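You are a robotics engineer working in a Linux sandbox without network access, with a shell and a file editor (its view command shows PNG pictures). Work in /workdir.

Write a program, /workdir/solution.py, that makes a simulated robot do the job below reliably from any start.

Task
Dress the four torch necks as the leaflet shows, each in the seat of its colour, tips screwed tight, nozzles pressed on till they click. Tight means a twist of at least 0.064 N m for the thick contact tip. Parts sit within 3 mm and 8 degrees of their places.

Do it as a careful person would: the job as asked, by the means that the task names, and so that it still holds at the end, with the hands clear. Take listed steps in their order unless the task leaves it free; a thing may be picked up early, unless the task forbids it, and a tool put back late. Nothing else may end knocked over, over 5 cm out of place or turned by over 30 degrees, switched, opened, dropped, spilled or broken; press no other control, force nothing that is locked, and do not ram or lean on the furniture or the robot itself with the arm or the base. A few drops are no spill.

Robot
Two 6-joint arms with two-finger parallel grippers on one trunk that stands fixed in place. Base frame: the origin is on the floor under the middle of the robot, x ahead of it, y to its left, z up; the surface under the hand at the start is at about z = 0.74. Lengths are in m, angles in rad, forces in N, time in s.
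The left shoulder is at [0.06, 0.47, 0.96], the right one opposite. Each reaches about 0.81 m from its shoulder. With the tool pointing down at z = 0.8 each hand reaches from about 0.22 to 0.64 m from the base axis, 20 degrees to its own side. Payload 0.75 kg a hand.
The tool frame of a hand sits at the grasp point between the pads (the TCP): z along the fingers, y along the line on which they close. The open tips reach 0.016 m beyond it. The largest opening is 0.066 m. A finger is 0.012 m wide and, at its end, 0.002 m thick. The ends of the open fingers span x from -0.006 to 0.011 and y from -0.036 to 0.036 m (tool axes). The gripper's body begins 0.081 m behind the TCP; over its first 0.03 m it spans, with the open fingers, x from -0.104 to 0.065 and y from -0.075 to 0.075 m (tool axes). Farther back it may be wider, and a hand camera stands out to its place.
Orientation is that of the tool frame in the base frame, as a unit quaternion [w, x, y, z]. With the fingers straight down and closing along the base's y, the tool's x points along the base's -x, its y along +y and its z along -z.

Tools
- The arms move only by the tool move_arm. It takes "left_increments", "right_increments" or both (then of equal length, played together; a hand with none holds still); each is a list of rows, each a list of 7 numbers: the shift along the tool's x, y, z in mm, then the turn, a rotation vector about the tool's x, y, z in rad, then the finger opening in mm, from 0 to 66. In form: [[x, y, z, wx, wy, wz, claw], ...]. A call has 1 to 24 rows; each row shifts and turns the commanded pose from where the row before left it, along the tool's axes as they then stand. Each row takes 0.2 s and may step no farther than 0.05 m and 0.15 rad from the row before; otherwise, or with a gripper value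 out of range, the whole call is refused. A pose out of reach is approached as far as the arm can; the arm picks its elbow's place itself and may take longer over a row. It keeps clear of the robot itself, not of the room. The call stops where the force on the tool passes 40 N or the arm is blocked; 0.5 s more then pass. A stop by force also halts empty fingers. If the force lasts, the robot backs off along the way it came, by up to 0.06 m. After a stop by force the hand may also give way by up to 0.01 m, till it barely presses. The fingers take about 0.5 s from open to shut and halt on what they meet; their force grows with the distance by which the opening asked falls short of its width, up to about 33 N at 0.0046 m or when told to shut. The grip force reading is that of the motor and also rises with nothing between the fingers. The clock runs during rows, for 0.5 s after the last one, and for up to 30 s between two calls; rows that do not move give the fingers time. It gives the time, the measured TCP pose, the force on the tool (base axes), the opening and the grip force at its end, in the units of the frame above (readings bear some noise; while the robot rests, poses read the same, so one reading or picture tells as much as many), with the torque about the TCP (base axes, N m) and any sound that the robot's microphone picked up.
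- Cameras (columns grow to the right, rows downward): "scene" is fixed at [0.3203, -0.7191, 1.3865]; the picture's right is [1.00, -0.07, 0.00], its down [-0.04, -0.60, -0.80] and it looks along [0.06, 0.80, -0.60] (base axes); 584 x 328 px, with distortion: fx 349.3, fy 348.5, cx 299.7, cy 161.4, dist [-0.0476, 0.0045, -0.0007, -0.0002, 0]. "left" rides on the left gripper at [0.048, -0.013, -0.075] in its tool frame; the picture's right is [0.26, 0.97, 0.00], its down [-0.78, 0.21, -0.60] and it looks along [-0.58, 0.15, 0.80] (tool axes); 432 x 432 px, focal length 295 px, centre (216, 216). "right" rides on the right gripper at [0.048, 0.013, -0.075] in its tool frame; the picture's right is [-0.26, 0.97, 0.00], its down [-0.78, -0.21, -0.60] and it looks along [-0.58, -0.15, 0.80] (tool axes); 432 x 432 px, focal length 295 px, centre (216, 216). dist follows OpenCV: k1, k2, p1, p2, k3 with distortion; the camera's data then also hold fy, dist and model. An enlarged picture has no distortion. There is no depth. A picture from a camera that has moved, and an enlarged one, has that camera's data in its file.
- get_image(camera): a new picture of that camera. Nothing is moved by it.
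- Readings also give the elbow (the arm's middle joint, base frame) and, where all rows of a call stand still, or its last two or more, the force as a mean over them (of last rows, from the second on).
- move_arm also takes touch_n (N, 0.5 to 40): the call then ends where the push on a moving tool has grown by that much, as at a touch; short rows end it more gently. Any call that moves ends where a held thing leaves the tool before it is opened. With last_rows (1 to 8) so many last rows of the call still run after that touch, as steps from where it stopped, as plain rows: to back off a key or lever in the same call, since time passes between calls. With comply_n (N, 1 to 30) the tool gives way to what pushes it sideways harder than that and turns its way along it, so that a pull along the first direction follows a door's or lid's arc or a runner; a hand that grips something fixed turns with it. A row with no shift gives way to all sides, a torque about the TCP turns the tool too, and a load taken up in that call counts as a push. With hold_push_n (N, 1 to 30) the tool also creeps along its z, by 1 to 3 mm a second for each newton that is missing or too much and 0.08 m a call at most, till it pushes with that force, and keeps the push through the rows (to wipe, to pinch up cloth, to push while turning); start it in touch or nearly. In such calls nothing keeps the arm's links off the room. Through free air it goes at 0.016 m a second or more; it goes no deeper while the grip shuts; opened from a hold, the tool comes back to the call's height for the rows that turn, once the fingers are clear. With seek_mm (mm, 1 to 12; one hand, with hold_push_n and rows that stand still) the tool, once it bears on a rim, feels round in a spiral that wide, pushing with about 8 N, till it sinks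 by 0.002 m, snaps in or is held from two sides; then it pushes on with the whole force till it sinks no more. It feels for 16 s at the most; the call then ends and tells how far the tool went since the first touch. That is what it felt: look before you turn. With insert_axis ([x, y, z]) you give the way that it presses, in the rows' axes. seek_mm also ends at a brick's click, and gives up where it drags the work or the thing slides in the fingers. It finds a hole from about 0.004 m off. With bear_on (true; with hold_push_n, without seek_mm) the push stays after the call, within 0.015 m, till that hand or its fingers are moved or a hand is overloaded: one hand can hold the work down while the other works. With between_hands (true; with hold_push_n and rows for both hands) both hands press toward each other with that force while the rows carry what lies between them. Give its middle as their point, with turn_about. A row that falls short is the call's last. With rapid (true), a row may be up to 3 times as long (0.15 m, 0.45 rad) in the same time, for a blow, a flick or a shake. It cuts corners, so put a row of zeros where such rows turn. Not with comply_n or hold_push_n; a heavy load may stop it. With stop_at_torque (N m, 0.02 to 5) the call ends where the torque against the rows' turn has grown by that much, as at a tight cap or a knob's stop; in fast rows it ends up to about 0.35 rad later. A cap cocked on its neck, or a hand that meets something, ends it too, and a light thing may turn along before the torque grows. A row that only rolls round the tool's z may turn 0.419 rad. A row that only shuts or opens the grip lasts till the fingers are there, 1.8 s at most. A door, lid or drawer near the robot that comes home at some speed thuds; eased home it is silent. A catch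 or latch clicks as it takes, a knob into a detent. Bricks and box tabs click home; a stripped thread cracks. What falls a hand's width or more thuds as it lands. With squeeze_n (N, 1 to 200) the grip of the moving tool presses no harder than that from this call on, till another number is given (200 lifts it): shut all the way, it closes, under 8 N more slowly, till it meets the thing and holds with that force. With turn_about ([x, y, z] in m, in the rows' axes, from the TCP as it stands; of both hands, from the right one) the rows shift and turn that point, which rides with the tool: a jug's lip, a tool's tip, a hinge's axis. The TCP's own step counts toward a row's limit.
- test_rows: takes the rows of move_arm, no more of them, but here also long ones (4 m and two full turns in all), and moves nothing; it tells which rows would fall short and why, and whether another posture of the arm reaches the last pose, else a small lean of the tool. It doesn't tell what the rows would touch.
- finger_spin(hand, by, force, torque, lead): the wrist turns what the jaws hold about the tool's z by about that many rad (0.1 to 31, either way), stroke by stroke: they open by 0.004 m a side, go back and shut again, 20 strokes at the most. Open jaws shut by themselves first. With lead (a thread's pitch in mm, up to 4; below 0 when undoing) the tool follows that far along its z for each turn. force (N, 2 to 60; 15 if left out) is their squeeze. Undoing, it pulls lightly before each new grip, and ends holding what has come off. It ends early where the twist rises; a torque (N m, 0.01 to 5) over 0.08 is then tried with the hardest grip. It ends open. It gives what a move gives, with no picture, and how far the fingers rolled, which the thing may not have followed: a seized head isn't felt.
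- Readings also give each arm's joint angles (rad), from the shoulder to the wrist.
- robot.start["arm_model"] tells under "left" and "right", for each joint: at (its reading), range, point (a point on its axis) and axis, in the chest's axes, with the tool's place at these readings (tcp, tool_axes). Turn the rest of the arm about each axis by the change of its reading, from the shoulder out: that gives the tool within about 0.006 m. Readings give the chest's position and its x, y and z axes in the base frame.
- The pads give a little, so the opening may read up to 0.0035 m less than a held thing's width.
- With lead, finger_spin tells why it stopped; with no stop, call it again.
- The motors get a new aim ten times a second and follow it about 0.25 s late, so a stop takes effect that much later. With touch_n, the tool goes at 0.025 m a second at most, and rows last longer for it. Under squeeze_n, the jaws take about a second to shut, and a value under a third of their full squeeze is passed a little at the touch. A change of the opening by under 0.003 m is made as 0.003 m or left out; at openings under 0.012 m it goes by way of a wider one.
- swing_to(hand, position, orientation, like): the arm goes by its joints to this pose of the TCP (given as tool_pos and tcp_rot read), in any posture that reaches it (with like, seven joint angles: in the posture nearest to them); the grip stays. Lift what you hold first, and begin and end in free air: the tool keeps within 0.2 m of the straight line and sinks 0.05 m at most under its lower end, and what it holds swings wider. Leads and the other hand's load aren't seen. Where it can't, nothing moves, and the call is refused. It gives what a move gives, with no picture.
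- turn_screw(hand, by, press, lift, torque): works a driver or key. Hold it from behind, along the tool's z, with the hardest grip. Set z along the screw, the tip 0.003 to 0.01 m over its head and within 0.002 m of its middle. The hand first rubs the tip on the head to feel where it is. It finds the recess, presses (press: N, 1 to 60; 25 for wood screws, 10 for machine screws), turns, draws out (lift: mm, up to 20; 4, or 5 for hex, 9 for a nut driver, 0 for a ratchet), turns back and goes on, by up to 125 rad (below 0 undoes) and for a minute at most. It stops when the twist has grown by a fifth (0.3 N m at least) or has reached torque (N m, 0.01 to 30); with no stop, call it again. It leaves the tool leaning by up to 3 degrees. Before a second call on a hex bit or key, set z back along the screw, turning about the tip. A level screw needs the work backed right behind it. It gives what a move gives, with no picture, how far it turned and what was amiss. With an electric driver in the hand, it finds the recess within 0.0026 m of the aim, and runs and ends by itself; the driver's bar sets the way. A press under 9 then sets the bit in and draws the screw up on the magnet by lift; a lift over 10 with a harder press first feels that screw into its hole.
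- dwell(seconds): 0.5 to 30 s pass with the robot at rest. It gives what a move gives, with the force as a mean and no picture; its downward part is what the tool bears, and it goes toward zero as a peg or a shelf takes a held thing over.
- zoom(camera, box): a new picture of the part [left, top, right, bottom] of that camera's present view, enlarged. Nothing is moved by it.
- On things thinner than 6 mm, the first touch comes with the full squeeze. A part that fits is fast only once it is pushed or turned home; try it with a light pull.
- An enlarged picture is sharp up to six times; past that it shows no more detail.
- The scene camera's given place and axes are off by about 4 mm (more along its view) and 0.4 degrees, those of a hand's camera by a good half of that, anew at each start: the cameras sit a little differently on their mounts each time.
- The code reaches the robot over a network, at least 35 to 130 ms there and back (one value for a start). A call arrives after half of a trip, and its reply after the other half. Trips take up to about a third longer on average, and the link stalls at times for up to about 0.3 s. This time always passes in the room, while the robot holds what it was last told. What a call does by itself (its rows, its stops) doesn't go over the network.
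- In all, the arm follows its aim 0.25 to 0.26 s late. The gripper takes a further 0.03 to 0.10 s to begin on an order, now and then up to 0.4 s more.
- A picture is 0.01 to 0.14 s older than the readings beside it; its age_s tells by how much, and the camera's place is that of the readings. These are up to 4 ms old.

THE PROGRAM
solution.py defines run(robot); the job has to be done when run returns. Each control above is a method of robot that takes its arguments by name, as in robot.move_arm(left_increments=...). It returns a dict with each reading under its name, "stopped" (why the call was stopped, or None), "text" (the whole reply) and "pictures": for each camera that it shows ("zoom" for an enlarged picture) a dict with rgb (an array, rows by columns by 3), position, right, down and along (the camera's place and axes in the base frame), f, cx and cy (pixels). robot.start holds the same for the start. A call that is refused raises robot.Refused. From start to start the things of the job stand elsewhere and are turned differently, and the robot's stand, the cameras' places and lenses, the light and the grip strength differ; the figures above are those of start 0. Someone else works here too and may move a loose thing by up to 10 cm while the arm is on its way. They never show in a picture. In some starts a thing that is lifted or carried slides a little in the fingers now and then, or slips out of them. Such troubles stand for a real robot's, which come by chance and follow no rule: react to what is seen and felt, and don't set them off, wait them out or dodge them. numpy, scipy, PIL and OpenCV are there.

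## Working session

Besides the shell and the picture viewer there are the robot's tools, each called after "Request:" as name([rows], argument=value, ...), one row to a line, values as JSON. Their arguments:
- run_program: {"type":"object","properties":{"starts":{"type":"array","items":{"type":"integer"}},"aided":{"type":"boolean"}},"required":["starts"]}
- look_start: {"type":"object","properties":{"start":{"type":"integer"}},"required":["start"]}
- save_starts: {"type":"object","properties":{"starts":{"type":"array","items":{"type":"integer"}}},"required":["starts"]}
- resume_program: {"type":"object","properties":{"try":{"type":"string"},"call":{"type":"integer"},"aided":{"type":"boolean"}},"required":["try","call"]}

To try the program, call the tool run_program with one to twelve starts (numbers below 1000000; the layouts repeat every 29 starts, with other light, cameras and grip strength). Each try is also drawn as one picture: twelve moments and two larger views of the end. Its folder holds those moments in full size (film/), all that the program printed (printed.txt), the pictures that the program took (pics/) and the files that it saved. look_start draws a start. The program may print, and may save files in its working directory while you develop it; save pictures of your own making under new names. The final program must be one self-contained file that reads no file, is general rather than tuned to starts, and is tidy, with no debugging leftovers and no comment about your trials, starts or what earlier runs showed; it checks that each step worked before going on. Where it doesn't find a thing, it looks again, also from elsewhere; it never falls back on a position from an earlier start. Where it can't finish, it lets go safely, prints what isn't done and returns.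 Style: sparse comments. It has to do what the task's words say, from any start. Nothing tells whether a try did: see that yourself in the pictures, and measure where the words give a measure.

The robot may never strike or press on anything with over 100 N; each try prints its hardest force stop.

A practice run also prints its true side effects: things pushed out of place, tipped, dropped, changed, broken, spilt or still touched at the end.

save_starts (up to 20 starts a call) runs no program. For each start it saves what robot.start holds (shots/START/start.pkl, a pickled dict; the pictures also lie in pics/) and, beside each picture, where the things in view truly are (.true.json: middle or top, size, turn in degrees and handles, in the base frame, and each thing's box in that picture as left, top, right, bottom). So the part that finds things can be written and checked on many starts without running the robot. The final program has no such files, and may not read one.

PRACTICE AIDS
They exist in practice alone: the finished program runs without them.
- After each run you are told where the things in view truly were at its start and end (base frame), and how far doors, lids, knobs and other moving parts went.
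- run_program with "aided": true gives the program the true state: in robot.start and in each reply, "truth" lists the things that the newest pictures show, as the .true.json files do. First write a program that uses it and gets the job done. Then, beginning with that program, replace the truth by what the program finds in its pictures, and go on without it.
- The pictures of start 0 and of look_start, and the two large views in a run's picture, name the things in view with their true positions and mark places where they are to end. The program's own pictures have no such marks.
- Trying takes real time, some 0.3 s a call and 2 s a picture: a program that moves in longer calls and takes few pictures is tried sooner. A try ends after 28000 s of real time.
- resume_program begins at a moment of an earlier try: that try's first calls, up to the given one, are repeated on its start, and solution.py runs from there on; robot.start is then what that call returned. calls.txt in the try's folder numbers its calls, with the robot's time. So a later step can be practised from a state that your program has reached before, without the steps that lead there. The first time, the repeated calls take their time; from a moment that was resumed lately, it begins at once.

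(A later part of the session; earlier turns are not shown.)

```bash
cd /workdir && cat src/shapes.py src/view.py
```

```text
# The world frame has the base's heights, its origin under the middle of the rail and y along the rail.
TABLE = 0.74
RAIL_TOP = 0.7715
RAIL = np.array([(-0.035, -0.145, TABLE), (0.035, 0.145, RAIL_TOP)])
TIP_REST = np.array([(-0.1289, -0.0949, TABLE), (-0.1011, 0.0949, 0.7516)])
HOLDER = np.array([(-0.1997, 0.2176, TABLE), (0.0797, 0.2725, 0.7628)])
RAIL_LUGS = np.array([(-0.012, -0.167, TABLE), (0.012, 0.167, 0.749)])
NEIGHBOURS = [np.array([(-0.3, -1, TABLE), (0.6, -0.44, 0.88)]), np.array([(-0.3, 0.46, TABLE), (0.6, 1, 0.85)])]
WORK_AREA = np.array([(-0.279, -0.357), (0.29, 0.42)])
LEAFLET_WIDTH = 0.42
POCKETS = np.array([(0.07 * i - 0.165, 0.245, 0.7436) for i in range(4)])
SEATS = np.array([(0, 0.072 * (1.5 - i), RAIL_TOP) for i in range(4)])
LABELS = SEATS + (-0.0254, 0, 0.0006)
FOOT = 0.0197


def fixture_edges(eye):
    E = [box_outline(*TIP_REST, eye, COLOURED, (6, 24, 3)), box_outline(*HOLDER, eye, DARK, (24, 6, 3), False),
         rect_edge((0, 0, RAIL_TOP), *RAIL[1, :2], ANY, 8, 20)]
    for i in range(4):
        E += [rect_edge(LABELS[i], 0.0076, 0.0201, DARK, 3, 7), rect_edge(LABELS[i], 0.0057, 0.0182, BRIGHT, 3, 7),
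              rect_edge(SEATS[i], 0.0075, 0.0097, DARK, 4, 4),
              circle_edge(np.array((-0.115, 0.048 * (1.5 - i), TIP_REST[1, 2])), 0.004, DARK, 10)]
    return np.vstack(E)


class Shape:
    """A body of revolution about z, with the origin at its lower end. Sizes are given in mm.

    profile: corners (r, z, look of the face that follows), round the section with the body on the left;
    posts: cylinders (r, z0, z1) that enclose it; marks: circles (r, z, outward r, outward z, look) on its faces.
    """

    def __init__(self, name, profile, posts, marks=()):
        self.name = name
        self.corners = 1e-3 * np.array([p[:2] for p in profile], float)
        self.looks = [p[2] for p in profile]
        self.posts = 1e-3 * np.array(posts, float)
        self.marks = marks
        self.radius, self.length = self.corners.max(0)
        d = np.roll(self.corners, -1, 0) - self.corners
        self.normals = np.column_stack([d[:, 1], -d[:, 0]]) / np.linalg.norm(d, axis=1)[:, None]
        section = np.zeros((int(self.length * 1e4) + 12, int(self.radius * 1e4) + 12), np.uint8)
        cv2.fillPoly(section, [np.round(self.corners * 1e4 + (0, 5)).astype(np.int32)], 1)
        self.section = cv2.erode(section, np.ones((5, 5), np.uint8))
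        self.shell = np.vstack([circle_edge(z * EZ, r, 0, 12)[:, :3] for r, z0, z1 in self.posts
                                for z in np.linspace(z0, z1, int((z1 - z0) / 0.009) + 2)])

    def distance(self, P):
        rho, z = np.hypot(P[..., 0], P[..., 1]), P[..., 2]
        out = np.inf
        for r, z0, z1 in self.posts:
            a, b = rho - r, np.maximum(z0 - z, z - z1)
            out = np.minimum(out, np.hypot(np.maximum(a, 0), np.maximum(b, 0)) + np.minimum(np.maximum(a, b), 0))
        return out

    def covers(self, T, X, eye):
        P, e = apply(inv(T), X), apply(inv(T), eye)
        return np.any([behind_post(P, e, (0, 0), r + 0.0006, z0, z1) for r, z0, z1 in self.posts], 0)

    def hides(self, X, eye):
        d = eye - X
        steps = np.arange(0.001, np.hypot(self.length, 2 * self.radius), 0.001)
        P = X[:, None] + steps[:, None] * (d / np.linalg.norm(d, axis=1)[:, None])[:, None]
        rows = np.clip(P[..., 2] * 1e4 + 5, 0, len(self.section) - 1).astype(int)
        cols = np.minimum(np.hypot(P[..., 0], P[..., 1]) * 1e4, self.section.shape[1] - 1).astype(int)
        return self.section[rows, cols].any(1)

    def edges(self, eye, pitch):
        """The outline and the marks as seen from eye, in the body's frame."""
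        E, far, side = [np.zeros((0, 10))], max(np.hypot(eye[0], eye[1]), 1e-6), np.arctan2(eye[1], eye[0])

        def ring(r, z, out, look):
            C = circle_edge(z * EZ, r, look, max(8, int(2 * np.pi * r / pitch)))
            radial = C[:, 6:9].copy()
            C[:, 6:9] = out[0] * radial + out[1] * EZ
            return C, lambda n: ((n[0] * radial + n[1] * EZ) * (eye - C[:, :3])).sum(1) > 0

        for k, ((r, z), n, look) in enumerate(zip(self.corners, self.normals, self.looks)):
            (r1, z1), before = self.corners[(k + 1) % len(self.corners)], self.normals[k - 1]
            if look is not None and n[0] > 0.5 and z1 - z > 0.003:
                c = (r - (eye[2] - z) * n[1] / n[0]) / far
                for a in (side - np.arccos(c), side + np.arccos(c)) if abs(c) < 0.97 else ():
                    e = rz(a)[:, 0]
                    E.append(line_edge(r * e + z * EZ, r1 * e + z1 * EZ, e, look, int((z1 - z) / pitch) + 1))
            if look is not None and r > 0.002 and before[0] * n[1] - before[1] * n[0] > 0.3:
                C, facing = ring(r, z, before + n, look)
                E.append(C[facing(before) != facing(n)])
        for r, z, dr, dz, look in self.marks:
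            C, facing = ring(1e-3 * r, 1e-3 * z, (dr, dz), look)
            E.append(C[facing((abs(dz), abs(dr)))])
        E = np.vstack(E)
        return E[~self.hides(E[:, :3], eye)]


NECK = Shape("neck", [(0, 0, None), (7, 0, None), (7, 19.9, None), (14, 19.9, ANY), (14, 26.9, ANY), (12, 29, ANY),
                      (12, 79, None), (14, 79, ANY), (14, 85, ANY), (10.5, 85, WARM), (10.5, 110.5, WARM),
                      (9, 112, WARM), (6.72, 112, WARM), (6.72, 133, WARM), (5.7, 134, WARM), (0, 134, None)],
             [(11, 0, 20), (14, 20, 28), (12, 28, 79), (14, 79, 85), (10.5, 85, 112), (6.8, 112, 134)],
             [(10.5, 85.1, 0, -1, WARM), (5.7, 134, 1, 0, ANY), (4.8, 134, -1, 0, ANY), (14, 26.9, 1, 0, ANY),
              (12, 29.1, 0, -1, COLOURED)])
RING = Shape("ring", [(11.8, 0, WARM), (14.5, 0, WARM), (15, 0.5, WARM), (15, 9.5, WARM), (14.5, 10, WARM),
                      (11.8, 10, None), (11, 9.2, WARM), (11, 0.8, WARM)], [(15, 0, 10)])
DIFFUSER = Shape("diffuser", [(8, 0, ANY), (9.7, 0, ANY), (10.1, 0.4, ANY), (10.1, 18.7, BRIGHT), (9.7, 19.1, BRIGHT),
                              (8, 19.1, None), (7.2, 18.3, BRIGHT), (7.2, 0.8, None)], [(10.1, 0, 19)],
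                 [(10.1, 18.75, 1, 0, BRIGHT), (7.4, 18.5, -1, 0, BRIGHT)])
TIP = Shape("tip", [(0, 0, None), (3.15, 0, WARM), (4, 1.6, None), (3.7, 2.2, WARM), (3.7, 8.5, None), (6, 8.5, WARM),
                    (6, 26.7, WARM), (3.5, 34.5, WARM), (0, 34.5, None)], [(4, 0, 8.5), (6, 8.5, 28), (5, 28, 34.5)])
NOZZLE = Shape("nozzle", [(11.7, 0, None), (14, 0, ANY), (14, 46, WARM), (10, 67, WARM), (7.5, 67, None),
                          (10.9, 46, None), (10.9, 0.8, None)], [(14, 0, 52), (12.4, 52, 67)], [(14, 46, 0, -1, WARM)])


# A finger's cross-sections in the tool frame: z, the range of x, the range of y beyond half the opening.
FINGER = 1e-3 * np.array([(16, -1.6, 8.4, 0, 2.2), (-20, -14, 17, 3.4, 18.5), (-38, -25, 27, 5.2, 27),
                          (-52, -29, 30, 6.5, 28), (-70, -21, 21, 7, 28)])
# Boxes of the right gripper's body: slide, camera, bracket, wrist.
BODY = 1e-3 * np.array([[(-25, -76, -100), (25, 76, -70)], [(25, 0, -92), (62, 27, -68)],
                        [(-105, -26, -130), (-25, 26, -81)], [(-36, -32, -215), (28, 32, -100)]])
# Balls round the gripper (centre, radius) that are to stay off the front edge (x, z) of the robot's deck.
BALLS = 1e-3 * np.array([(0, -27, -88, 89), (0, 27, -88, 89), (0, -33, -31, 67), (0, 33, -31, 67), (-94, 0, -123, 63)])
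DECK_EDGE = (0.146, 0.823)


def finger_corners(opening, side, sections=FINGER):
    return np.array([(x, side * (opening / 2 + y), z)
                     for z, x0, x1, y0, y1 in sections for x in (x0, x1) for y in (y0, y1)])


def fingertips(opening):
    return np.vstack([finger_corners(opening, side, FINGER[:2]) for side in (-1, 1)])


def finger_edges(opening):
    E, ends = [], 1e-3 * np.array([(8, 0, 16.1), (-1.2, 0, 16.1), (-21.1, 5.4, -40), (8.9, 3.4, 14), (16, 17.5, -20)])
    for s in (-1, 1):
        a, b, c, d, e = ends * (1, s, 1) + (0, s * opening / 2, 0)
        E += [line_edge(a, b, (0, -s, 1), DARK, 8), line_edge(b, c, (-1, -s, 0), DARK, 24),
              line_edge(d, e, (1, 0.3 * s, 0.5), DARK, 18)]
    return np.vstack(E)


def grid(*ranges):
    """Points on the faces of a box, given as (from, to, largest step) for each axis."""
    axes = [np.linspace(a, b, int(np.ceil(abs(b - a) / step)) + 1) for a, b, step in ranges]
    P = np.stack(np.meshgrid(*axes, indexing="ij"), -1)
    skin = np.ones(P.shape[:3], bool)
    skin[1:-1, 1:-1, 1:-1] = False
    return P[skin]


def finger_shell():
    P = []
    for z in 1e-3 * np.array([16, 13, 9, 5, 0, -6, -13, -20, -28, -36, -44, -52, -61]):
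        x0, x1, y0, y1 = (np.interp(-z, -FINGER[:, 0], FINGER[:, k]) for k in (1, 2, 3, 4))
        x0, x1 = min(x0, -0.004), max(x1, 0.011)
        step = 0.0052 if z > -0.001 else 0.011
        xs, ys = np.linspace(x0, x1, int((x1 - x0) / step) + 2), np.linspace(y0, y1, int((y1 - y0) / step) + 2)
        P += [(x, y, z) for x in xs for y in ys if x in (x0, x1) or y in (y0, y1)]
    return np.array(P)


FINGER_SHELL = finger_shell()
FINGER_PLANES = ConvexHull(finger_corners(0, 1)).equations
BODY_SHELL = np.vstack([grid(*[(a, b, 0.024 if lo[2] < -0.2 else 0.014) for a, b in zip(lo, hi)]) for lo, hi in BODY])


def gripper_shell(hand, opening):
    """Points on the gripper in the tool frame, and the room that each is to keep."""
    finger = FINGER_SHELL + opening / 2 * EY
    P = np.vstack([finger, finger * (1, -1, 1), BODY_SHELL * (1, 1 if hand == "right" else -1, 1)])
    return P, np.clip(0.03 * (0.016 - P[:, 2]), 0, 0.003)


def behind_fingers(X, eye, opening, margin=0.0006):
    hidden = np.zeros(len(X), bool)
    for side in (-1, 1):
        a, b = (P * (1, side, 1) - opening / 2 * EY for P in (eye, X))
        start = FINGER_PLANES[:, :3] @ a + FINGER_PLANES[:, 3] - margin
        slope = (b - a) @ FINGER_PLANES[:, :3].T
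        t = -start / np.where(np.abs(slope) < 1e-12, 1e-12, slope)
        hidden |= np.where(slope < 0, t, 0).max(1) < np.where(slope >= 0, t, 1).min(1)
    return hidden


BRIGHT, DARK, COLOURED, ANY, WARM = range(5)


class View:
    """A picture with its lens; T is the camera's pose, blocked marks pixels that show the own fingers."""

    def __init__(self, pic, gain=None):
        raw = np.asarray(pic["rgb"], np.float32)
        self.gain = self.grey_gain(raw) if gain is None else gain
        self.rgb = raw * self.gain
        self.h, self.w = raw.shape[:2]
        self.f = np.array([pic["f"], pic.get("fy", pic["f"])], float)
        self.c = np.array([pic["cx"], pic["cy"]], float)
        self.dist = np.asarray(pic["dist"], float) if pic.get("dist") is not None else None
        axes = np.column_stack([pic["right"], pic["down"], pic["along"]])
        self.T = self.given = pose(Rotation.from_matrix(axes).as_matrix(), pic["position"])
        self.blocked = np.zeros((self.h, self.w), np.uint8)

    @staticmethod
    def grey_gain(raw):
        px = raw[::3, ::3].reshape(-1, 3)
        px = px[(px.min(1) > 70) & (px.max(1) < 245) & (np.ptp(px, axis=1) < 0.25 * px.max(1))]
        if len(px) < 200:
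            return np.ones(3, np.float32)
        return (1 / np.median(px / px.mean(1, keepdims=True), axis=0)).astype(np.float32)

    def project(self, X, T=None):
        T = self.T if T is None else T
        P = (np.asarray(X, float) - T[:3, 3]) @ T[:3, :3]
        xy = P[..., :2] / np.maximum(P[..., 2:], 1e-3)
        if self.dist is not None:
            k1, k2, p1, p2, k3 = self.dist
            x, y = np.clip(xy[..., 0], -2, 2), np.clip(xy[..., 1], -2, 2)
            r2 = x * x + y * y
            g = 1 + r2 * (k1 + r2 * (k2 + r2 * k3))
            xy = np.stack([x * g + 2 * p1 * x * y + p2 * (r2 + 2 * x * x),
                           y * g + p1 * (r2 + 2 * y * y) + 2 * p2 * x * y], -1)
        return xy * self.f + self.c

    def rays(self, uv):
        uv = np.asarray(uv, float)
        xy = (uv - self.c) / self.f
        if self.dist is not None:
            xy = cv2.undistortPoints(xy.reshape(-1, 1, 2), np.eye(3), self.dist).reshape(uv.shape)
        return np.concatenate([xy, np.ones_like(xy[..., :1])], -1) @ self.T[:3, :3].T

    def on_plane(self, uv, z):
        d = self.rays(uv)
        return self.T[:3, 3] + d * (z - self.T[2, 3]) / np.minimum(d[..., 2:], -1e-3)

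    def depth(self, X):
        return (np.asarray(X) - self.T[:3, 3]) @ self.T[:3, 2]

    def sample(self, img, uv, border=cv2.BORDER_REPLICATE):
        m = np.clip(uv - 0.5, -1e4, 1e4).astype(np.float32).reshape(len(uv), -1, 2)
        out = cv2.remap(img, m, None, cv2.INTER_LINEAR, borderMode=border)
        return out.reshape(uv.shape[:-1] + img.shape[2:])

    def covered(self, solids):
        """Marks the blocked pixels and those that show one of these convex solids."""
        mask = self.blocked.copy()
        for X in solids:
            X = np.vstack([X, np.linspace(X, X.mean(0), 4).reshape(-1, 3)])
            X = X[self.depth(X) > 0.004]
            if len(X) > 2:
                hull = cv2.convexHull(np.clip(self.project(X), -2e4, 2e4).astype(np.int32))
                cv2.fillConvexPoly(mask, hull, 1)
                cv2.polylines(mask, [hull], True, 1, int(self.f[0] / 60) + 1)
        return mask

    def free(self, uv, masked=True):
        u, v = uv[..., 0], uv[..., 1]
        inside = (u > 2) & (v > 2) & (u < self.w - 2) & (v < self.h - 2)
        if not masked:
            return inside
        rows, columns = np.clip(v, 0, self.h - 1).astype(int), np.clip(u, 0, self.w - 1).astype(int)
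        return inside & (self.blocked[rows, columns] == 0)

    def find_edges(self, E, reach, T=None, masked=True):
        """Looks across each model edge point for the picture's edge: indices, places, normals."""
        X, tangent, out, kind = E[:, :3], E[:, 3:6], E[:, 6:9], E[:, 9]
        uv = self.project(X, T)
        along = self.project(X + 1e-4 * tangent, T) - uv
        along /= np.linalg.norm(along, axis=1, keepdims=True) + 1e-12
        normal = np.column_stack([along[:, 1], -along[:, 0]])
        normal *= np.where(((self.project(X + 1e-4 * out, T) - uv) * normal).sum(1) < 0, -1, 1)[:, None]
        idx = np.flatnonzero(self.free(uv, masked))
        if not len(idx):
            return idx, np.zeros((0, 2)), np.zeros((0, 2))
        uv, along, normal, kind = uv[idx], along[idx], normal[idx], kind[idx, None]
        s = np.arange(-np.ceil(reach) - 2.5, np.ceil(reach) + 2.6, 0.5)
        grid = (uv[:, None, None] + s[None, :, None, None] * normal[:, None, None]
                + np.array([-1.2, 0, 1.2])[None, None, :, None] * along[:, None, None])
        p = self.sample(self.rgb, grid).mean(2)
        p = np.concatenate([p, np.ptp(p, axis=2, keepdims=True)], 2)
        g = (p[:, :-4] + p[:, 1:-3] - p[:, 3:-1] - p[:, 4:]) / 3
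        s = s[2:-2]
        lum, change = g[..., :3].mean(2), np.sqrt((g[..., :3] ** 2).mean(2))
        g = np.select([kind == BRIGHT, kind == DARK, kind == COLOURED, kind == WARM],
                      [lum, -lum, g[..., 3], np.maximum(g[..., 0] - g[..., 2], 0) + 0.3 * change], change)
        peak = (g[:, 1:-1] >= g[:, :-2]) & (g[:, 1:-1] > g[:, 2:])
        score = peak * np.sqrt(np.maximum(g[:, 1:-1], 0)) * np.exp(-0.5 * (s[1:-1] / reach) ** 2)
        k = score.argmax(1) + 1
        rows = np.arange(len(k))
        a, b, c = g[rows, k - 1], g[rows, k], g[rows, k + 1]
        found = uv + (s[k] + 0.25 * (a - c) / np.minimum(a - 2 * b + c, -1e-6))[:, None] * normal
        ok = (score.max(1) > 0) & (b > 3.5) & self.free(found, masked)
        return idx[ok], found[ok], normal[ok]


def edge_rows(X, tangent, out, kind):
    E = np.empty((len(X), 10))
    E[:, :3], E[:, 3:6], E[:, 6:9], E[:, 9] = X, tangent, out, kind
    return E


def moved(T, E):
    R = T[:3, :3].T
    return np.column_stack([apply(T, E[:, :3]), E[:, 3:6] @ R, E[:, 6:9] @ R, E[:, 9]])


def line_edge(a, b, out, kind, n):
    a, b = np.asarray(a, float), np.asarray(b, float)
    return edge_rows(a + np.outer((np.arange(n) + 0.8) / (n + 0.6), b - a), unit(b - a), out, kind)


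def circle_edge(centre, r, kind, n, way=1):
    a = (np.arange(n) + 0.5) * 2 * np.pi / n
    e = np.column_stack([np.cos(a), np.sin(a), 0 * a])
    return edge_rows(centre + r * e, np.cross(EZ, e), way * e, kind)


def rect_edge(centre, hx, hy, kind, nx, ny):
    c = np.asarray(centre, float)
    return np.vstack([line_edge(c + (s * hx, -hy, 0), c + (s * hx, hy, 0), s * EX, kind, ny) for s in (-1, 1)]
                     + [line_edge(c + (-hx, s * hy, 0), c + (hx, s * hy, 0), s * EY, kind, nx) for s in (-1, 1)])


def box_outline(lo, hi, eye, kind, counts, foot=True):
    """The outline of an axis-parallel box as seen from eye."""
    ends, out = np.array([lo, hi], float), []
    facing = np.array([eye < ends[0], eye > ends[1]])
    for k in range(3):
        i, j = (k + 1) % 3, (k + 2) % 3
        for si in (0, 1):
            for sj in (0, 1):
                if facing[si, i] != facing[sj, j]:
                    a, b, n = np.zeros(3), np.zeros(3), np.zeros(3)
                    a[[i, j, k]] = ends[si, i], ends[sj, j], ends[0, k]
                    b[[i, j, k]] = ends[si, i], ends[sj, j], ends[1, k]
                    n[[i, j]] = 2 * si - 1, 2 * sj - 1
                    if foot or n[2] >= 0:
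                        out.append(line_edge(a, b, n, kind, counts[k]))
    return np.vstack(out) if out else np.zeros((0, 10))


def behind_box(X, eye, lo, hi):
    d = X - eye
    d = np.where(np.abs(d) < 1e-9, 1e-9, d)
    t = np.sort(np.stack([(np.add(lo, 5e-4) - eye) / d, (np.subtract(hi, 5e-4) - eye) / d]), axis=0)
    return np.maximum(t[0].max(-1), 0) < np.minimum(t[1].min(-1), 1)


def behind_post(X, eye, xy, r, z0, z1):
    d = X - eye
    dz = np.where(np.abs(d[..., 2]) < 1e-9, 1e-9, d[..., 2])
    ta, tb = (z0 - eye[2]) / dz, (z1 - eye[2]) / dz
    lo, hi = np.maximum(np.minimum(ta, tb), 0), np.minimum(np.maximum(ta, tb), 1)
    e = np.asarray(xy) - eye[:2]
    t = np.clip(d[..., :2] @ e / np.maximum((d[..., :2] ** 2).sum(-1), 1e-12), lo, np.maximum(lo, hi))
    return (lo < hi) & (np.linalg.norm(t[..., None] * d[..., :2] - e, axis=-1) < r)


def solve(residuals, x, sigma, x0, scale, steps=4, plain=False):
    """Robust Gauss-Newton with a Gaussian prior; gives x, the residuals and the information."""
    x, sigma = np.array(x, float), np.asarray(sigma, float)
    for _ in range(steps):
        r = residuals(x)
        J = np.column_stack([(residuals(x + 1e-6 * e) - r) / 1e-6 for e in np.eye(len(x))])
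        w = np.ones(len(r)) / scale ** 2 / (1 if plain else (1 + (r / scale) ** 2) ** 2)
        H = J.T @ (J * w[:, None])
        x -= np.linalg.solve(H + np.diag(sigma ** -2), J.T @ (w * r) + (x - x0) / sigma ** 2)
    return x, residuals(x), H
```

```bash
cd /workdir && cat src/plan.py src/bench.py
```

```text
def room(world, arm, q, opening=None, held=None, skip=(), floor=TABLE):
    """How much more room than needed the arm, and what it holds, has at each joint vector."""
    T = arm.model(q)
    P, keep = gripper_shell(arm.hand, arm.claw / 1e3 if opening is None else opening)
    keep = keep * (1 - 2 * world.daring)
    if held is not None:
        P, keep = np.vstack([P, apply(held.T, held.shape.shell)]), np.pad(keep, (0, len(held.shape.shell)))
    elbow, wrist = (apply(arm.base(arm.errors), p) for p in chain(arm.hand, q)[:2])
    forearm = np.linspace(elbow, wrist, 7, axis=-2)
    return np.minimum((world.gaps(apply(T, P), skip, floor) - keep).min(-1),
                      world.gaps(forearm, skip, within=0.08).min(-1) - 0.05)


def clear_of_trunk(hand, q):
    wrist, T = chain(hand, q)[1::2]
    P = np.concatenate([wrist[..., None, :], apply(T, [(-0.1, 0, -0.11), (0.06, 0, -0.08), (0, 0, 0)])], -2)
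    beyond = np.maximum(apply(T, BALLS[:, :3])[..., ::2] - DECK_EDGE, 0)
    return (P[..., 0] > 0.17).all(-1) & (np.linalg.norm(beyond, axis=-1) > BALLS[:, 3]).all(-1)


def exits(arm, q):
    """Postures a little away from q, higher or drawn back, the nearest first."""
    T, lifted = arm.model(q), [q - a * np.eye(6)[1] for a in (0, 0.1, 0.2, 0.35, 0.5)]
    moves = (0, 0.05), (0, 0.1), (0, 0.17), (0.04, 0), (0.04, 0.06), (0.05, 0.13), (0.1, 0.05), (0.1, 0.15)
    drawn = [arm.reach(shifted(backed(T, back), up * EZ), np.sign(q[4])) for back, up in moves]
    drawn = [p for p in drawn if ease(p) > 0.1 and np.abs(p - q).max() < 1]
    return sorted(lifted + drawn, key=lambda p: np.abs(p - q).sum())


def route(world, arm, start, goal, margin=0.012):
    """Joint vectors that lead the arm clear of everything to goal, or None. On the way it keeps above all loose parts.

    Where an end has less room than the margin, the room has to grow with the distance from it.
    """
    ends = np.array([start, goal])

    def room_at(q):
        return room(world, arm, q, held=arm.held, floor=TABLE + 0.025)
    tight = room_at(ends) - 0.001

    @functools.cache
    def clear(a, b, growth):
        path = between(arm.hand, a, b, 0.012, 0.09)
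        away = [np.abs(offset(fk(arm.hand, q), fk(arm.hand, path)) * (1, 1, 1, 0.1, 0.1, 0.1)).sum(1) for q in ends]
        need = np.minimum(margin, np.min(tight[:, None] + growth * np.array(away), 0))
        return all((room_at(path[k::4]) >= need[k::4]).all() for k in range(min(4, len(path))))

    pairs = sorted(itertools.product(exits(arm, start), exits(arm, goal)), key=lambda pair: np.abs(ends - pair).sum())
    for growth, raised, (p, q) in itertools.product((0.15, 0.06, 0.015), (0, 0.3, 0.6), pairs):
        middle = (p + q) / 2 - raised * np.eye(6)[1]
        # The wrist passes its straight posture with all other joints at rest.
        over = [np.where(np.arange(6) == 4, 0.3 * np.sign(end[4]), middle) for end in (p, q) if p[4] * q[4] < 0]
        stops = [tuple(s) for s in [start, p] + (over or [middle] * (raised > 0)) + [q, goal]]
        legs = list(zip(stops, stops[1:]))
        if all(clear(a, b, growth) for a, b in legs[-1:] + legs[:-1]):
            return [np.array(b) for a, b in legs if a != b] or [goal]
    return None


def widest(world, arm, poses, flip, openings, skip):
    """The widest of these openings that leaves the fingers room at all the poses."""
    q = arm.reach(np.array(poses), flip)
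    return max(openings, key=lambda o: min(room(world, arm, q, o, None, skip, TABLE - 0.001).min(), 0.0015) + 1e-3 * o)


def viewpoints(arm, target, distances, slants):
    """Joint vectors from which the camera has the target ahead of the fingertips, and the slant of each view."""
    turns = np.arange(0, 6.28, 0.4)
    distance, slant, side, spin, flip = combinations(distances, slants, turns, turns, (1, -1))
    R = aim(side, slant, spin)
    q = arm.reach(pose(R @ rx(-0.25), target - distance[:, None] * R[..., 2]) @ inv(arm.mount), flip)
    ok = ease(q) > 0.4
    ok[ok] = clear_of_trunk(arm.hand, q[ok])
    return q[ok], slant[ok]


def grasp(tilt, height, pad):
    """The tool's pose in a part's frame: leaned by tilt from straight down, its point pad (x, z) on the axis."""
    R = aim(0, np.radians(tilt))
    return pose(R, height * EZ - R @ (pad[0], 0, pad[1]))


def upright_grasp(tilt, lowest):
    """A grasp of a short standing part, with the fingertips at a given height."""
    t = np.radians(tilt)
    return grasp(tilt, lowest + 0.004 * np.cos(t) + 0.006 * np.sin(t), (0.005, 0.012))


def lying_grasp(tilt, height, below):
    """A grasp of a lying part, with the fingertips a given way below its axis."""
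    lean = np.radians(abs(90 - tilt))
    return grasp(tilt, height, (0.003, 0.016 - (below - 0.005 * np.sin(lean)) / np.cos(lean)))


AZIMUTHS = np.arange(72) * np.pi / 36
FINGERTIP = np.array((0.0034, 0, 0.016))
GRASPS = {NECK: [grasp(tilt, height, (0.004, 0.008))
                 for tilt, height in ((25, 0.065), (38, 0.055), (50, 0.045), (62, 0.042))],
          RING: [upright_grasp(tilt, 0.002) for tilt in (20, 30, 40, 50)],
          DIFFUSER: [upright_grasp(tilt, 0.006) for tilt in (20, 30, 40, 50)]
          + [lying_grasp(tilt, 0.0105, 0.007) for tilt in (60, 80)],
          TIP: [lying_grasp(tilt, 0.019, 0.0045) for tilt in (55, 68, 80, 95, 110)],
          NOZZLE: [lying_grasp(tilt, 0.028, 0.011) for tilt in (55, 68, 80, 95, 110)]}
GRIPPED = {NECK: 0.0232, RING: 0.0283, DIFFUSER: 0.0188, TIP: 0.0108, NOZZLE: 0.0271}
# Heights of a part's lower end above the neck's: just clear of it, starting to fit closely, and at rest.
LEVELS = {NECK: (FOOT, FOOT, 0), RING: (0.134, 0.112, 0.085), DIFFUSER: (0.134, 0.134, 0.112),
          TIP: (0.134, 0.134, 0.1255), NOZZLE: (0.16, 0.131, 0.095)}


def fitted_on(station, shape):
    return Thing(shape, shifted(station.T, LEVELS[shape][2] * EZ), station)


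def stances(world, arm, T, opening, skip, lifts=(0.04,)):
    """The cost (inf: unfit) and the wrist's flip for tool poses from which the hand is also to draw back and rise."""
    shape, T = T.shape[:-2], T.reshape(-1, 4, 4)
    lowest = apply(T, fingertips(opening))[..., 2].min(-1)
    costs, least = np.full((2, len(T)), np.inf), 0.08 - 0.07 * world.daring
    for cost, flip in zip(costs, (1, -1)):
        i = np.flatnonzero((ease(arm.reach(T, flip)) > least) & (lowest > TABLE + 0.0005))
        qs = np.array([arm.reach(P, flip) for P in [T[i], backed(T[i], 0.04)] + [shifted(T[i], h * EZ) for h in lifts]])
        easy, space = ease(qs).min(0), np.full(len(i), 0.009)
        ok = (easy > least) & clear_of_trunk(arm.hand, qs).all(0) & (np.ptp(qs, axis=0).max(-1) < 1)
        for q in qs:
            for k in np.array_split(np.flatnonzero(ok), ok.sum() // 300 + 1) if ok.any() else ():
                space[k] = np.minimum(space[k], room(world, arm, q[k], opening, None, skip, TABLE - 0.008))
            ok &= space > 0
        twist = np.abs(qs[0, ok]) @ (0, 0, 0, 0.05, 0, 0.02)
        cost[i[ok]] = 0.2 / (easy[ok] + 0.08 - least) + 0.003 / (space[ok] + 0.001) + twist - 0.5
    return costs.min(0).reshape(shape), (1 - 2 * costs.argmin(0)).reshape(shape)


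def direct_grasps(shape, P):
    """Tool poses [grasp, turn] at a part that rests at P, by the grasps with which it can be put in its place."""
    turns = AZIMUTHS[::2] if abs(P[2, 2]) > 0.8 else np.array([0, -0.1, 0.1])
    return P @ pose(rz(turns)) @ np.array(GRASPS[shape])[:, None]


def taking_costs(world, arms, thing, P):
    """The cost [arm, grasp] of taking a part from the table, were it to rest at P."""
    T = direct_grasps(thing.shape, P)
    return np.array([stances(world, arm, T, 2 * thing.shape.radius + 0.007, [thing])[0].min(-1) for arm in arms])


def station_stances(world, arm, shape, station, grasps, azimuths=AZIMUTHS):
    """Stances [grasp, azimuth] at a part that is in its place on a station."""
    clear, _, rest = LEVELS[shape]
    T = station.T @ pose(rz(azimuths), rest * EZ) @ np.array(grasps)[:, None]
    skip = [t for t in world.stack(station) if t.shape is shape]
    return stances(world, arm, T, 2 * shape.radius + 0.009, skip, ((clear - rest) / 2, clear - rest + 0.015))


def putting_stances(world, arm, stations):
    """Stances [station, azimuth] for putting the held part in its place."""
    thing = arm.held
    return np.stack([station_stances(world, arm, thing.shape, s, [inv(thing.T)]) for s in stations], 1)[:, :, 0]


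def loose_holds(thing):
    """Other ways to grip a part on the table: tool poses, their costs, the opening, the skew and the width held."""
    shape, r = thing.shape, thing.shape.posts[:, 0].max()
    yaw, width = np.arctan2(thing.T[1, 2], thing.T[0, 2]), GRIPPED[shape]

    def poses(headings, leans, sways, spots, depth):
        heading, lean, sway, spot = combinations(headings, np.linspace(-1.14, 1.14, leans), sways, spots)
        R = ry(np.pi - lean)
        edge = np.column_stack([0.0034 + np.clip(0.0075 * lean, -0.003, 0.003), 0 * lean, np.full(len(lean), 0.016)])
        p = np.outer(depth / 2 * np.tan(lean), EX) - depth * EZ - (R @ edge[..., None])[..., 0]
        T = pose(rz(heading) @ rx(sway), apply(thing.T, np.outer(spot, EZ))) @ pose(R, p)
        return T, np.abs(sway) + 0.3 * np.abs(lean) + 20 * np.abs(spot - np.median(spots))
    if thing.upright:
        for depth in (0.003, 0.0045, 0.006):
            T, cost = poses(AZIMUTHS[::2], 49, (0, -0.15, 0.15), [shape.length], depth)
            yield T, cost + 200 * (0.006 - depth), 2 * r + 0.006, 0, width
        return
    spots = {TIP: (0.013, 0.018, 0.023), NOZZLE: (0.006, 0.015, 0.028, 0.04, 0.056), NECK: (0.045, 0.065)}
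    spots = spots.get(shape, [shape.length / 2])
    for skew in (0, -0.35, 0.35, -0.7, 0.7):
        T, cost = poses(yaw + skew + AZIMUTHS[::36], 25, (0, -0.15, 0.15, -0.3, 0.3), spots, max(0.0035, 0.45 * r))
        yield T, cost + 2 * skew ** 2, 2 * r / np.cos(skew) + 0.01 * abs(np.tan(skew)) + 0.006, skew, width
    if shape is TIP:
        for skew in (0, -0.15, 0.15):
            T, cost = poses(yaw + skew + AZIMUTHS[18::36], 25, [0], [shape.length / 2], 0.0035)
            yield T, cost + 0.4 + 3 * abs(skew), shape.length + 0.008, skew, shape.length - 0.001


Hold = collections.namedtuple("Hold", "cost arm T flip opening skew width", defaults=(0, None))


def best_hold(world, arms, thing, noise=np.zeros):
    holds = []
    for T, extra, opening, skew, width in loose_holds(thing):
        for arm in arms:
            cost, flip = stances(world, arm, T, opening, [thing])
            k = (cost + extra + noise(len(T))).argmin()
            holds.append(Hold(cost[k] + extra[k], arm, T[k], flip[k], opening, skew, width))
    return min(holds, key=lambda h: h.cost + noise(1)[0])


def push_starts(thing, way, height):
    """Poses with the shut fingertips just behind a part, or within a ring, and a cost for each."""
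    shape, across = thing.shape, abs(way @ thing.T[:3, 2]) < 0.5
    spots = (0, -0.22, 0.22, -0.44, 0.44) if across and not thing.upright else (0,)
    tilts = 0.15, 0.3, 0.45, 0.6, 0.72, 0.82, 0.92, 1.1
    side, tilt, roll, spot = combinations(AZIMUTHS[::3], tilts, AZIMUTHS[::6], spots)
    R, fingers = aim(side, tilt, roll), np.vstack([FINGER_SHELL, FINGER_SHELL * (1, -1, 1)])
    fingers = fingers[fingers[:, 2] > 0.01 - 3 * shape.radius]
    T = pose(R, apply(thing.T, np.outer((0.5 + spot) * shape.length, EZ)) - R @ FINGERTIP)
    T[:, 2, 3] += TABLE + height - apply(T, fingers)[..., 2].min(-1)
    if shape is RING:
        return T[tilt < 0.8], 0.4 + 0.4 * tilt[tilt < 0.8]
    near, far = np.zeros(len(T)), np.full(len(T), shape.length / 2 + 0.03)
    for _ in range(7):
        back = (near + far) / 2
        clear = shape.distance(apply(inv(thing.T) @ shifted(T, -np.outer(back, way)), fingers)).min(-1) > 0.001
        near, far = np.where(clear, near, back), np.where(clear, back, far)
    play = np.maximum(far - (shape.radius if across else shape.length / 2), 0.002)
    return shifted(T, -np.outer(far, way)), 100 * play + np.abs(spot) + 0.7 * height / shape.radius


def best_push(world, arms, thing, noise=np.zeros):
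    """For a part that cannot be gripped: the hold from which and the pose to which to push it."""
    start, shell, options = thing.T, apply(thing.T, thing.shape.shell), []
    space, r = min(world.gaps(shell, [thing], 0).min() - 0.001, 0.002), thing.shape.radius

    @functools.cache
    def later(d):
        thing.T = shifted(start, np.array(d))
        cost = best_hold(world, arms, thing).cost
        reach = min(np.linalg.norm(thing.middle - arm.shoulder) for arm in arms)
        thing.T = start
        stuck = 10 + 30 * max(reach - 0.65, 0) - 60 * world.gaps(shell + d, [thing], 0).mean()
        return min(cost + 10 * np.linalg.norm(d), stuck) + noise(1)[0]
    yaws = AZIMUTHS[::6] if thing.upright else np.arctan2(start[1, 2], start[0, 2]) + AZIMUTHS[::18]
    for way in rz(yaws)[..., 0]:
        steps = np.outer((0.012, 0.025, 0.04, 0.06), way)
        steps = steps[np.cumprod(world.gaps(shell + steps[:, None], [thing], 0).min(1) > space) > 0]
        rolls = not thing.upright and abs(way @ start[:3, 2]) < 0.5
        for height in ((0.003, r, 1.5 * r, 1.85 * r) if rolls else (0.003,)) * bool(len(steps)):
            T, extra = push_starts(thing, way, height)
            for arm in arms:
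                cost, flip = stances(world, arm, T, 0, [thing])
                for k in np.argsort(cost + extra + noise(len(T)))[:min(np.isfinite(cost).sum(), 24):4]:
                    ends = shifted(T[k], steps + 0.003 * way - min(height - 0.003, 0.003) * EZ)
                    free = np.cumprod(stances(world, arm, ends, 0, [thing])[0] < np.inf) > 0
                    options += [(Hold(cost[k] + extra[k] + later(tuple(d)), arm, T[k], flip[k], 0), end)
                                for end, d in zip(ends[free], steps)]
    return min(options, key=lambda o: o[0].cost, default=(Hold(np.inf, *[None] * 4), None))


def free_spots(world, shape, upright, arms):
    """Resting poses [spot, turn] with room around them, those within easy reach of the arms first."""
    lo, hi = WORK_AREA + ((0.065, 0.045), (-0.045, -0.045))
    xy = np.column_stack(combinations(*(np.arange(a, b, 0.02) for a, b in zip(lo, hi))))
    X = np.column_stack([xy, np.full(len(xy), TABLE + 0.006)])
    spare = world.gaps(X, floor=0, within=0.1) - (shape.radius if upright else shape.length / 2) - 0.022
    strain = sum(np.abs(np.linalg.norm(xy - arm.shoulder[:2], axis=1) - 0.42) for arm in arms)
    order = [i for i in np.argsort(strain - 3 * np.minimum(spare, 0.02)) if spare[i] > 0]
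    return [np.array([resting(shape, upright, xy[i], yaw) for yaw in AZIMUTHS[::4]]) for i in order]


def release(thing, upright, opening, lean):
    """The tool's pose in the frame of the resting part; beyond lean the tool is righted and the part tips down."""
    G, P = inv(thing.T), resting(thing.shape, upright, (0, 0), 0)
    T = P @ pose(rz(0 if upright else -np.arctan2(G[1, 2], G[0, 2]))) @ G
    excess, pivot = max(np.arccos(-T[2, 2]) - lean, 0), apply(T, thing.middle)
    T = pose(rot(excess * unit(np.cross(EZ + 1e-6 * EX, T[:3, 2]))), pivot) @ shifted(T, -pivot)
    lowest = apply(T, np.vstack([apply(thing.T, thing.shape.shell), fingertips(opening)]))[:, 2].min()
    return inv(P) @ shifted(T, max(TABLE - lowest, 0) * EZ)


def best_arc(world, arm, station, G):
    """A smooth clockwise run of azimuths through which the hand can turn a contact tip: its worth, the run, the flip.

    It is to be long, and to start where no other neck blocks the camera's view.
    """
    azimuths, stack, arcs = -np.arange(-72, 73) * np.pi / 36, world.stack(station), []
    T = station.T @ pose(rz(azimuths), (LEVELS[TIP][2] + 0.002) * EZ) @ G
    cost, flip = stances(world, arm, T, 0.026, [t for t in stack if t.shape is TIP], (0.004,))
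    steady = (np.abs(np.diff(arm.reach(T, flip), axis=0)).max(1) < 0.3) & (np.maximum(cost[1:], cost[:-1]) < 0.9)
    watched = apply(station.T, np.vstack([circle_edge(z * EZ, 0.011, 0, 8)[:, :3] for z in (0.112, 0.131)]))
    for run in np.split(np.arange(len(T)), np.flatnonzero(~steady) + 1):
        for i, k in enumerate(run[:-7]):
            blocked = world.hidden(watched, (T[k] @ arm.mount)[:3, 3], stack).mean()
            arc = azimuths[run[i:i + 28]]
            arcs.append((len(arc) - 20 * blocked - 0.001 * abs(2 * i + 28 - len(run)), arc, flip[k]))
    return max(arcs, key=lambda arc: arc[0], default=(-np.inf, None, None))


class NeckRoutes:
    """A neck's foot fits its seat only two ways round, and an arm reaches a station only from some sides, if at all.

    So a neck may have to be set down in a free pocket or seat and taken anew. Turns count in steps of 5 degrees.
    """

    def __init__(self, world, arms):
        self.stations, scene, costs = world.pockets + world.seats, copy.copy(world), []
        for other in self.stations + [None]:
            scene.things = world.loose() + ([Thing(NECK, other.T, other)] if other else [])
            costs.append([[station_stances(scene, arm, NECK, s, GRASPS[NECK])[0] for s in self.stations]
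                          for arm in arms])
        self.beside = np.array(costs)

    def costs(self, goal, taken):
        """The cost of a stance [arm, station, grasp, azimuth], and those left for a neck that is held [arm, grasp, turn
        in the hand] or that stands [station, turn]."""
        taken, goal = [self.stations.index(s) for s in taken], self.stations.index(goal)
        stance = 1 + self.beside[taken + [-1]].max(0)
        stance[:, taken] = np.inf
        azimuth, turn_ = np.ogrid[:72, :36]
        standing = np.full((8, 36), np.inf)
        for _ in range(5):
            standing[4:, 1:], standing[goal, 0] = np.inf, 0
            held = (stance[..., None] + standing[:, None, (azimuth + turn_) % 36]).min((1, 3))
            standing = (stance[..., None] + held[:, None, :, (turn_ - azimuth) % 36]).min((0, 2, 3))
            standing[4:] += 1.5
        standing[4:, 1:], standing[goal, 0] = np.inf, 0
        return stance, np.minimum(held, 99), standing

    def best_order(self, goals, seated):
        """The order in which to move the necks; goals maps where each stands to its seat."""
        @functools.cache
        def finish(done):
            options = []
            for start in goals.keys() - done:
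                taken = seated + [goals[s] if s in done else s for s in goals if s is not start]
                stance, held, _ = self.costs(goals[start], taken)
                cost = min((stance[:, self.stations.index(start)].min(-1) + held.mean(-1)).min(), 99)
                later, order = finish(done | {start})
                options.append((cost + 99 * (goals[start] in taken) + later, [start] + order))
            return min(options, key=lambda o: o[0], default=(0, []))
        return finish(frozenset())


def fixture_costs(view):
    """Model points of the yellow tip rest and of the labels, each with a map of the distance to its colour."""
    r, g, b = np.moveaxis(view.rgb, -1, 0)
    top = view.rgb.max(-1) + 10
    yellow = (np.minimum(r, g) - b) / top > 0.4
    red = ((r - g) / top > 0.4) & ((g - b) / top < 0.12)
    label = red | ((b - r) / top > 0.25) | ((g - np.maximum(r, b)) / top > 0.18)
    rest = [(-0.115 + x, y, TIP_REST[1, 2]) for x in (-0.01, 0.01) for y in np.linspace(-0.09, 0.09, 14)]
    labels = [c + (x, y, 0) for c in LABELS for x in (-0.003, 0.003) for y in (-0.014, 0, 0.014)]
    around = [c + (x, y, 0) for c in LABELS for x, y in ((0.018, 0.015), (0.018, -0.015), (0, 0.036))]
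    out = []
    for X, mask in ((rest, yellow), (labels, label), (around, ~(label | yellow))):
        d = np.minimum(cv2.distanceTransform((~mask).astype(np.uint8), cv2.DIST_L2, 3), 12)
        d[view.blocked > 0] = 7
        out.append((np.array(X), d))
    return out


def mismatch(view, costs, R, p):
    """The mean colour distance, in pixels, for each of many moves of the fixtures."""
    total = 0
    for X, d in costs:
        uv = view.project(np.einsum("kij,nj->kni", R, X) + p[:, None])
        total = total + np.where(view.free(uv, False), view.sample(d, uv), 7).sum(1)
    return total / sum(len(X) for X, _ in costs)


def search_fixtures(view):
    """The pose of the fixtures in the frame of the view, and the mismatch."""
    costs, best = fixture_costs(view), (None, np.inf)
    centre = view.on_plane(np.array([[view.w / 2, view.h / 2.5]]), TABLE)[0] * (1, 1, 0)
    grid = np.arange(-0.36, 0.361, 0.009)
    p = centre + np.stack(np.meshgrid(grid, grid, [0]), -1).reshape(-1, 3)
    for yaw in np.arange(-0.6, 0.61, 0.06):
        c = mismatch(view, costs, np.broadcast_to(rz(yaw), (len(p), 3, 3)), p)
        if c.min() < best[1]:
            best = pose(rz(yaw), p[c.argmin()]), c.min()
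    return best


def turn_to_fixtures(view, span):
    """Turns the camera until the colours of the fixtures lie where the model has them."""
    costs, eye, w = fixture_costs(view), view.T[:3, 3], np.zeros(3)
    for span, n in ((span, 15), (span / 7, 7)):
        g = np.linspace(-span, span, n)
        W = w + np.stack(np.meshgrid(g, g, g), -1).reshape(-1, 3)
        R = Rotation.from_rotvec(W).as_matrix()
        w = W[(mismatch(view, costs, R, eye - R @ eye) + 15 * (W ** 2).sum(1)).argmin()]
    view.T = pose(rot(-w) @ view.T[:3, :3], eye)


def fit_fixtures(view, hidden, reaches, spread):
    """Fits the camera's pose to the fixtures' edges; gives the information, or None where the fit is poor."""
    start, x = view.T, np.zeros(6)
    E = fixture_edges(start[:3, 3])
    E = E[~hidden(E[:, :3], start[:3, 3])]
    for reach in reaches:
        i, uv, n = view.find_edges(E, reach, nudged(start, x))
        if len(i) < 40:
            return None
        x, r, H = solve(lambda y: ((view.project(E[i, :3], nudged(start, y)) - uv) * n).sum(1),
                        x, spread, 0, max(0.5, reach / 3), 3)
    close = np.abs(r) < 0.7
    if close.sum() < 60 or close.mean() < 0.55:
        return None
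    view.T = nudged(start, x)
    return H
```

```bash
cd /workdir && cat tidy1.py | head -20; echo ----; cat t83.py; echo ----; cat t82.py; echo ----; cat t84.py; echo ---; cat off.py; ls runs | tail -30; df -h . | tail -1
```

```text
def sub(name, *pairs):
    p = f'src/{name}.py'; s = open(p).read()
    for a, b in pairs:
        assert s.count(a) == 1, (name, a, s.count(a))
        s = s.replace(a, b)
    open(p, 'w').write(s)

sub('kin',
('import collections\n', '''"""Dresses four torch necks: seats them by colour, then fits rings, diffusers, contact tips and nozzles.

Each arm is calibrated against the rail with its own camera. Parts are found and checked by fitting their outlines
to the pictures, and every move is planned against a model of the bench.
"""
import collections
'''),
('''    q1 = np.arctan2(np.hypot(w[..., 0], w[..., 1]), w[..., 2]) - np.arctan2(FORE * np.sin(bend), a + FORE * np.cos(bend)) - lean
''', '''    to_wrist = np.arctan2(np.hypot(w[..., 0], w[..., 1]), w[..., 2])
    q1 = to_wrist - np.arctan2(FORE * np.sin(bend), a + FORE * np.cos(bend)) - lean
'''),
('''    return np.stack([q0, q1, q2, np.arctan2(flip * W[..., 1, 2], flip * W[..., 0, 2]), flip * np.arccos(np.clip(W[..., 2, 2], -1, 1)),
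----
import glob,re,os,sys,time
exec(open('off.py').read())
from multiprocessing import Pool
def cases(limit):
    out=[]
    for f in sorted(glob.glob('runs/04[1-7]*/notes.txt')):
        for l in open(f):
            m=re.match(r'#(\d+) \d+\s+hand (\w+) ([\d.]+)/(\d+) \[(.*)\](.*)',l)
            if m and 'yaw' not in m[6] and float(m[3])<limit[m[2]]:
                p=os.path.dirname(f)+'/f%04d_hand.pkl'%int(m[1])
                if os.path.exists(p): out.append((p,float(m[3]),np.array(m[5].split(),float)/1e3))
    return out
def load(c):
    shape,T,views,w=undump(c[0]); d=c[2]
    T0=pose(rot(d[3:]).T@T[:3,:3],T[:3,3]-d[:3]); return shape,T0,views
def wide(c):
    shape,T0,views=load(c)
    sights=[(v,v.arm.mount,lambda X,eye,v=v:behind_fingers(X,eye,v.opening)) for v in views]
    pivot=apply(T0,np.clip(apply(inv(T0),0.008*EZ)[2],0,shape.length)*EZ); across=unit(np.cross(T0[:3,2],EY+1e-6*EX))
    def place(x): return pose(p=pivot+x[:3])@pose(rot(x[3]*EY)@rot(x[4]*across))@shifted(T0,-pivot)
    best=None
    for a,b,s in zip(*combinations(np.arange(-0.03,0.031,0.006),(-0.01,-0.005,0,0.005,0.01),(-0.5,-0.25,0,0.25,0.5))):
        d=a*T0[:3,2]+b*across
        f=fit_shape(shape,sights,place,[0.02,0.001,0.02,0.3,0.04],(5,2.5,1,0.5),None,(d[0],0,d[2],s,0))
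        if best is None or support(f)>support(best): best=f
    P=best[0]; p0=apply(inv(T0),pivot); d=apply(P,p0)-pivot
    down=-(views[0].arm.model(views[0].q))[2,:3]
    return '%s %s was %.2f best %.2f/%d along %.1f across %.1f down %.1f swing %.2f op %.1f'%(c[0][5:-9],shape.name,c[1],best[1],best[2],1e3*d@T0[:3,2],1e3*d@across,1e3*d@down,offset(T0,P)[4],views[0].opening*1e3)
if __name__=='__main__':
    C=cases(dict(neck=0.7,nozzle=0.58,tip=0.62,ring=0.75,diffuser=0.48)); print(len(C))
    with Pool() as p:
        for r in p.imap(wide,C): print(r)
----
import json,glob,re,os
exec(open('t81.py').read().split("if __name__")[0])
def rebuild(R,job,a,b):
    M=list(rows(R+'/moves.txt')); V=[]
    calls={int(l.split()[0]):l.split()[3] for l in open(R+'/calls.txt') if l.split()[0].isdigit() and len(l.split())>3}
    files=sorted([f for f in glob.glob(R+'/pics/*.json') if not os.path.basename(f).startswith('000')],key=lambda f:int(os.path.basename(f).split('_')[0]))
    ns=[n for n,c in sorted(calls.items()) if c in('get_image','zoom')]; assert len(ns)==len(files),(len(ns),len(files))
    for n,f in zip(ns,files):
        m=re.match(r'(\d+)_(left|right)\.json','%d_'%n+os.path.basename(f).split('_',1)[1])
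        if not m or not a<=int(m[1])<=b: continue
        arm=job.arms[m[2]=='right']; pic=json.load(open(f)); pic['rgb']=cv2.imread(f[:-4]+'png')[...,::-1]
        v=View(pic); last=[r for r in M if r['n']<int(m[1]) and r['h']==m[2]][-1]
        v.q=ik(arm.hand,v.given@inv(arm.given_mount),np.sign(last['q'][4])); v.opening=last['op']; v.arm=arm; v.T=arm.mount
        v.blocked=v.covered([finger_corners(v.opening,s,FINGER[:4]) for s in (-1,1)]); v.T=arm.model(v.q)@arm.mount; v.call=int(m[1]); V.append(v)
    return V
if __name__=='__main__':
    R='runs/047_start44'; st=sorted(glob.glob(R+'/state*.pkl')); print(st[:5])
    j=undump(st[2]); V=rebuild(R,j,112,130); print([v.call for v in V])
    w=j.world; loose=w.loose(); w.things=[t for t in w.things if t.station]
    ov=Overview(w,V,WORK_AREA)
    for shape,up in USUAL+FALLEN[2:]:
        print(shape.name,up,[(round(float(m),2),*mm(t.middle[:2],0).astype(int).tolist()) for m,t in verified(w,V,ov,shape,up)][:7])
    ims=[]
    for v in V:
        im=img(v)
        for t in loose: im=draw(v,t.middle[None].repeat(1,0),im=im,r=3)
        ims.append(im)
    while len(ims)%4: ims.append(ims[0]*0)
    cv2.imwrite('v/a.jpg',np.vstack([np.hstack(ims[i:i+4]) for i in range(0,len(ims),4)]))
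----
import glob,os
exec(open('off.py').read())
from multiprocessing import Pool
def one(R):
    j=undump(sorted(glob.glob(R+'/state*.pkl'))[0]); V=undump(R+'/views.pkl'); w=j.world; loose=w.loose()
    w.things=[t for t in w.things if t.station]; ov=Overview(w,V,WORK_AREA); true=[];false=[]
    for shape,up in USUAL+FALLEN:
        for m,t in verified(w,V,ov,shape,up):
            if is_taken(w,t): continue
            if any(o.shape is shape and o.upright==up and np.linalg.norm(o.middle-t.middle)<0.006 for o in loose): true.append((round(float(m),2),shape.name)); w.things.append(t)
            else: false.append((round(float(m),2),shape.name,up))
    return R[5:],len(true),sorted(true)[:2],sorted(false)[::-1][:2]
if __name__=='__main__':
    with Pool() as p:
        for r in p.imap(one,sorted(glob.glob('runs/04[27]_*'))): print(*r)
---
import numpy as np,cv2,pickle,sys
exec(open('/workdir/lib.py').read())
from mont import mont
def facing(v,X,half,hz,res):
    """rectify onto the vertical plane through X that faces the camera"""
    d=X-v.T[:3,3]; U=unit(np.cross(d,EZ))
    us=np.arange(-half,half,res); zs=np.arange(hz[1],hz[0],-res)
    P=X*(1,1,0)+us[None,:,None]*U+zs[:,None,None]*EZ
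    im=np.clip(v.sample(v.rgb,v.project(P),cv2.BORDER_CONSTANT),0,255).astype('u1')[...,::-1].copy()
    for t in np.arange(-np.floor(half/.002),half/.002)*.002:
        k=int(round((t+half)/res)); big=round(t*1000)%10==0; cv2.line(im,(k,0),(k,12 if big else 6),(0,255,255))
        if big: cv2.putText(im,'%d'%round(t*1000),(k-8,24),0,0.35,(0,255,255))
    for t in np.arange(np.ceil(hz[0]/.002),hz[1]/.002)*.002:
        k=int(round((hz[1]-t)/res)); big=round(t*1000)%10==0; cv2.line(im,(0,k),(12 if big else 6,k),(0,255,255))
        if big: cv2.putText(im,'%d'%round(t*1000),(13,k+3),0,0.35,(0,255,255))
    return im
def img(v,s=1): return draw(v,np.zeros((0,10)),s)
def flat(v,X,yaw,hu,hv,res):
    U=rz(yaw)[:,0]; V=rz(yaw)[:,1]
    us=np.arange(-hu,hu,res); vs=np.arange(hv,-hv,-res)
    P=X+us[None,:,None]*U+vs[:,None,None]*V
    im=np.clip(v.sample(v.rgb,v.project(P),cv2.BORDER_CONSTANT),0,255).astype('u1')[...,::-1].copy()
    for t in np.arange(-np.floor(hu/.001),hu/.001)*.001:
        k=int(round((t+hu)/res)); big=round(t*1000)%5==0; cv2.line(im,(k,0),(k,12 if big else 6),(0,255,255))
        if big: cv2.putText(im,'%d'%round(t*1000),(k-8,24),0,0.35,(0,255,255))
    for t in np.arange(-np.floor(hv/.001),hv/.001)*.001:
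        k=int(round((hv-t)/res)); big=round(t*1000)%5==0; cv2.line(im,(0,k),(12 if big else 6,k),(0,255,255))
        if big: cv2.putText(im,'%d'%round(t*1000),(13,k+3),0,0.35,(0,255,255))
    return im
041_start8
041_start9
042_start12
042_start15
042_start17
042_start19
042_start29
042_start30
042_start33
042_start34
042_start36
042_start42
042_start45
042_start6
043_start45
044_start45
045_start34
046_start34
047_start31
047_start32
047_start35
047_start37
047_start38
047_start39
047_start40
047_start41
047_start43
047_start44
047_start46
047_start47
/dev/vda        252G   13G   69G  16% /
```

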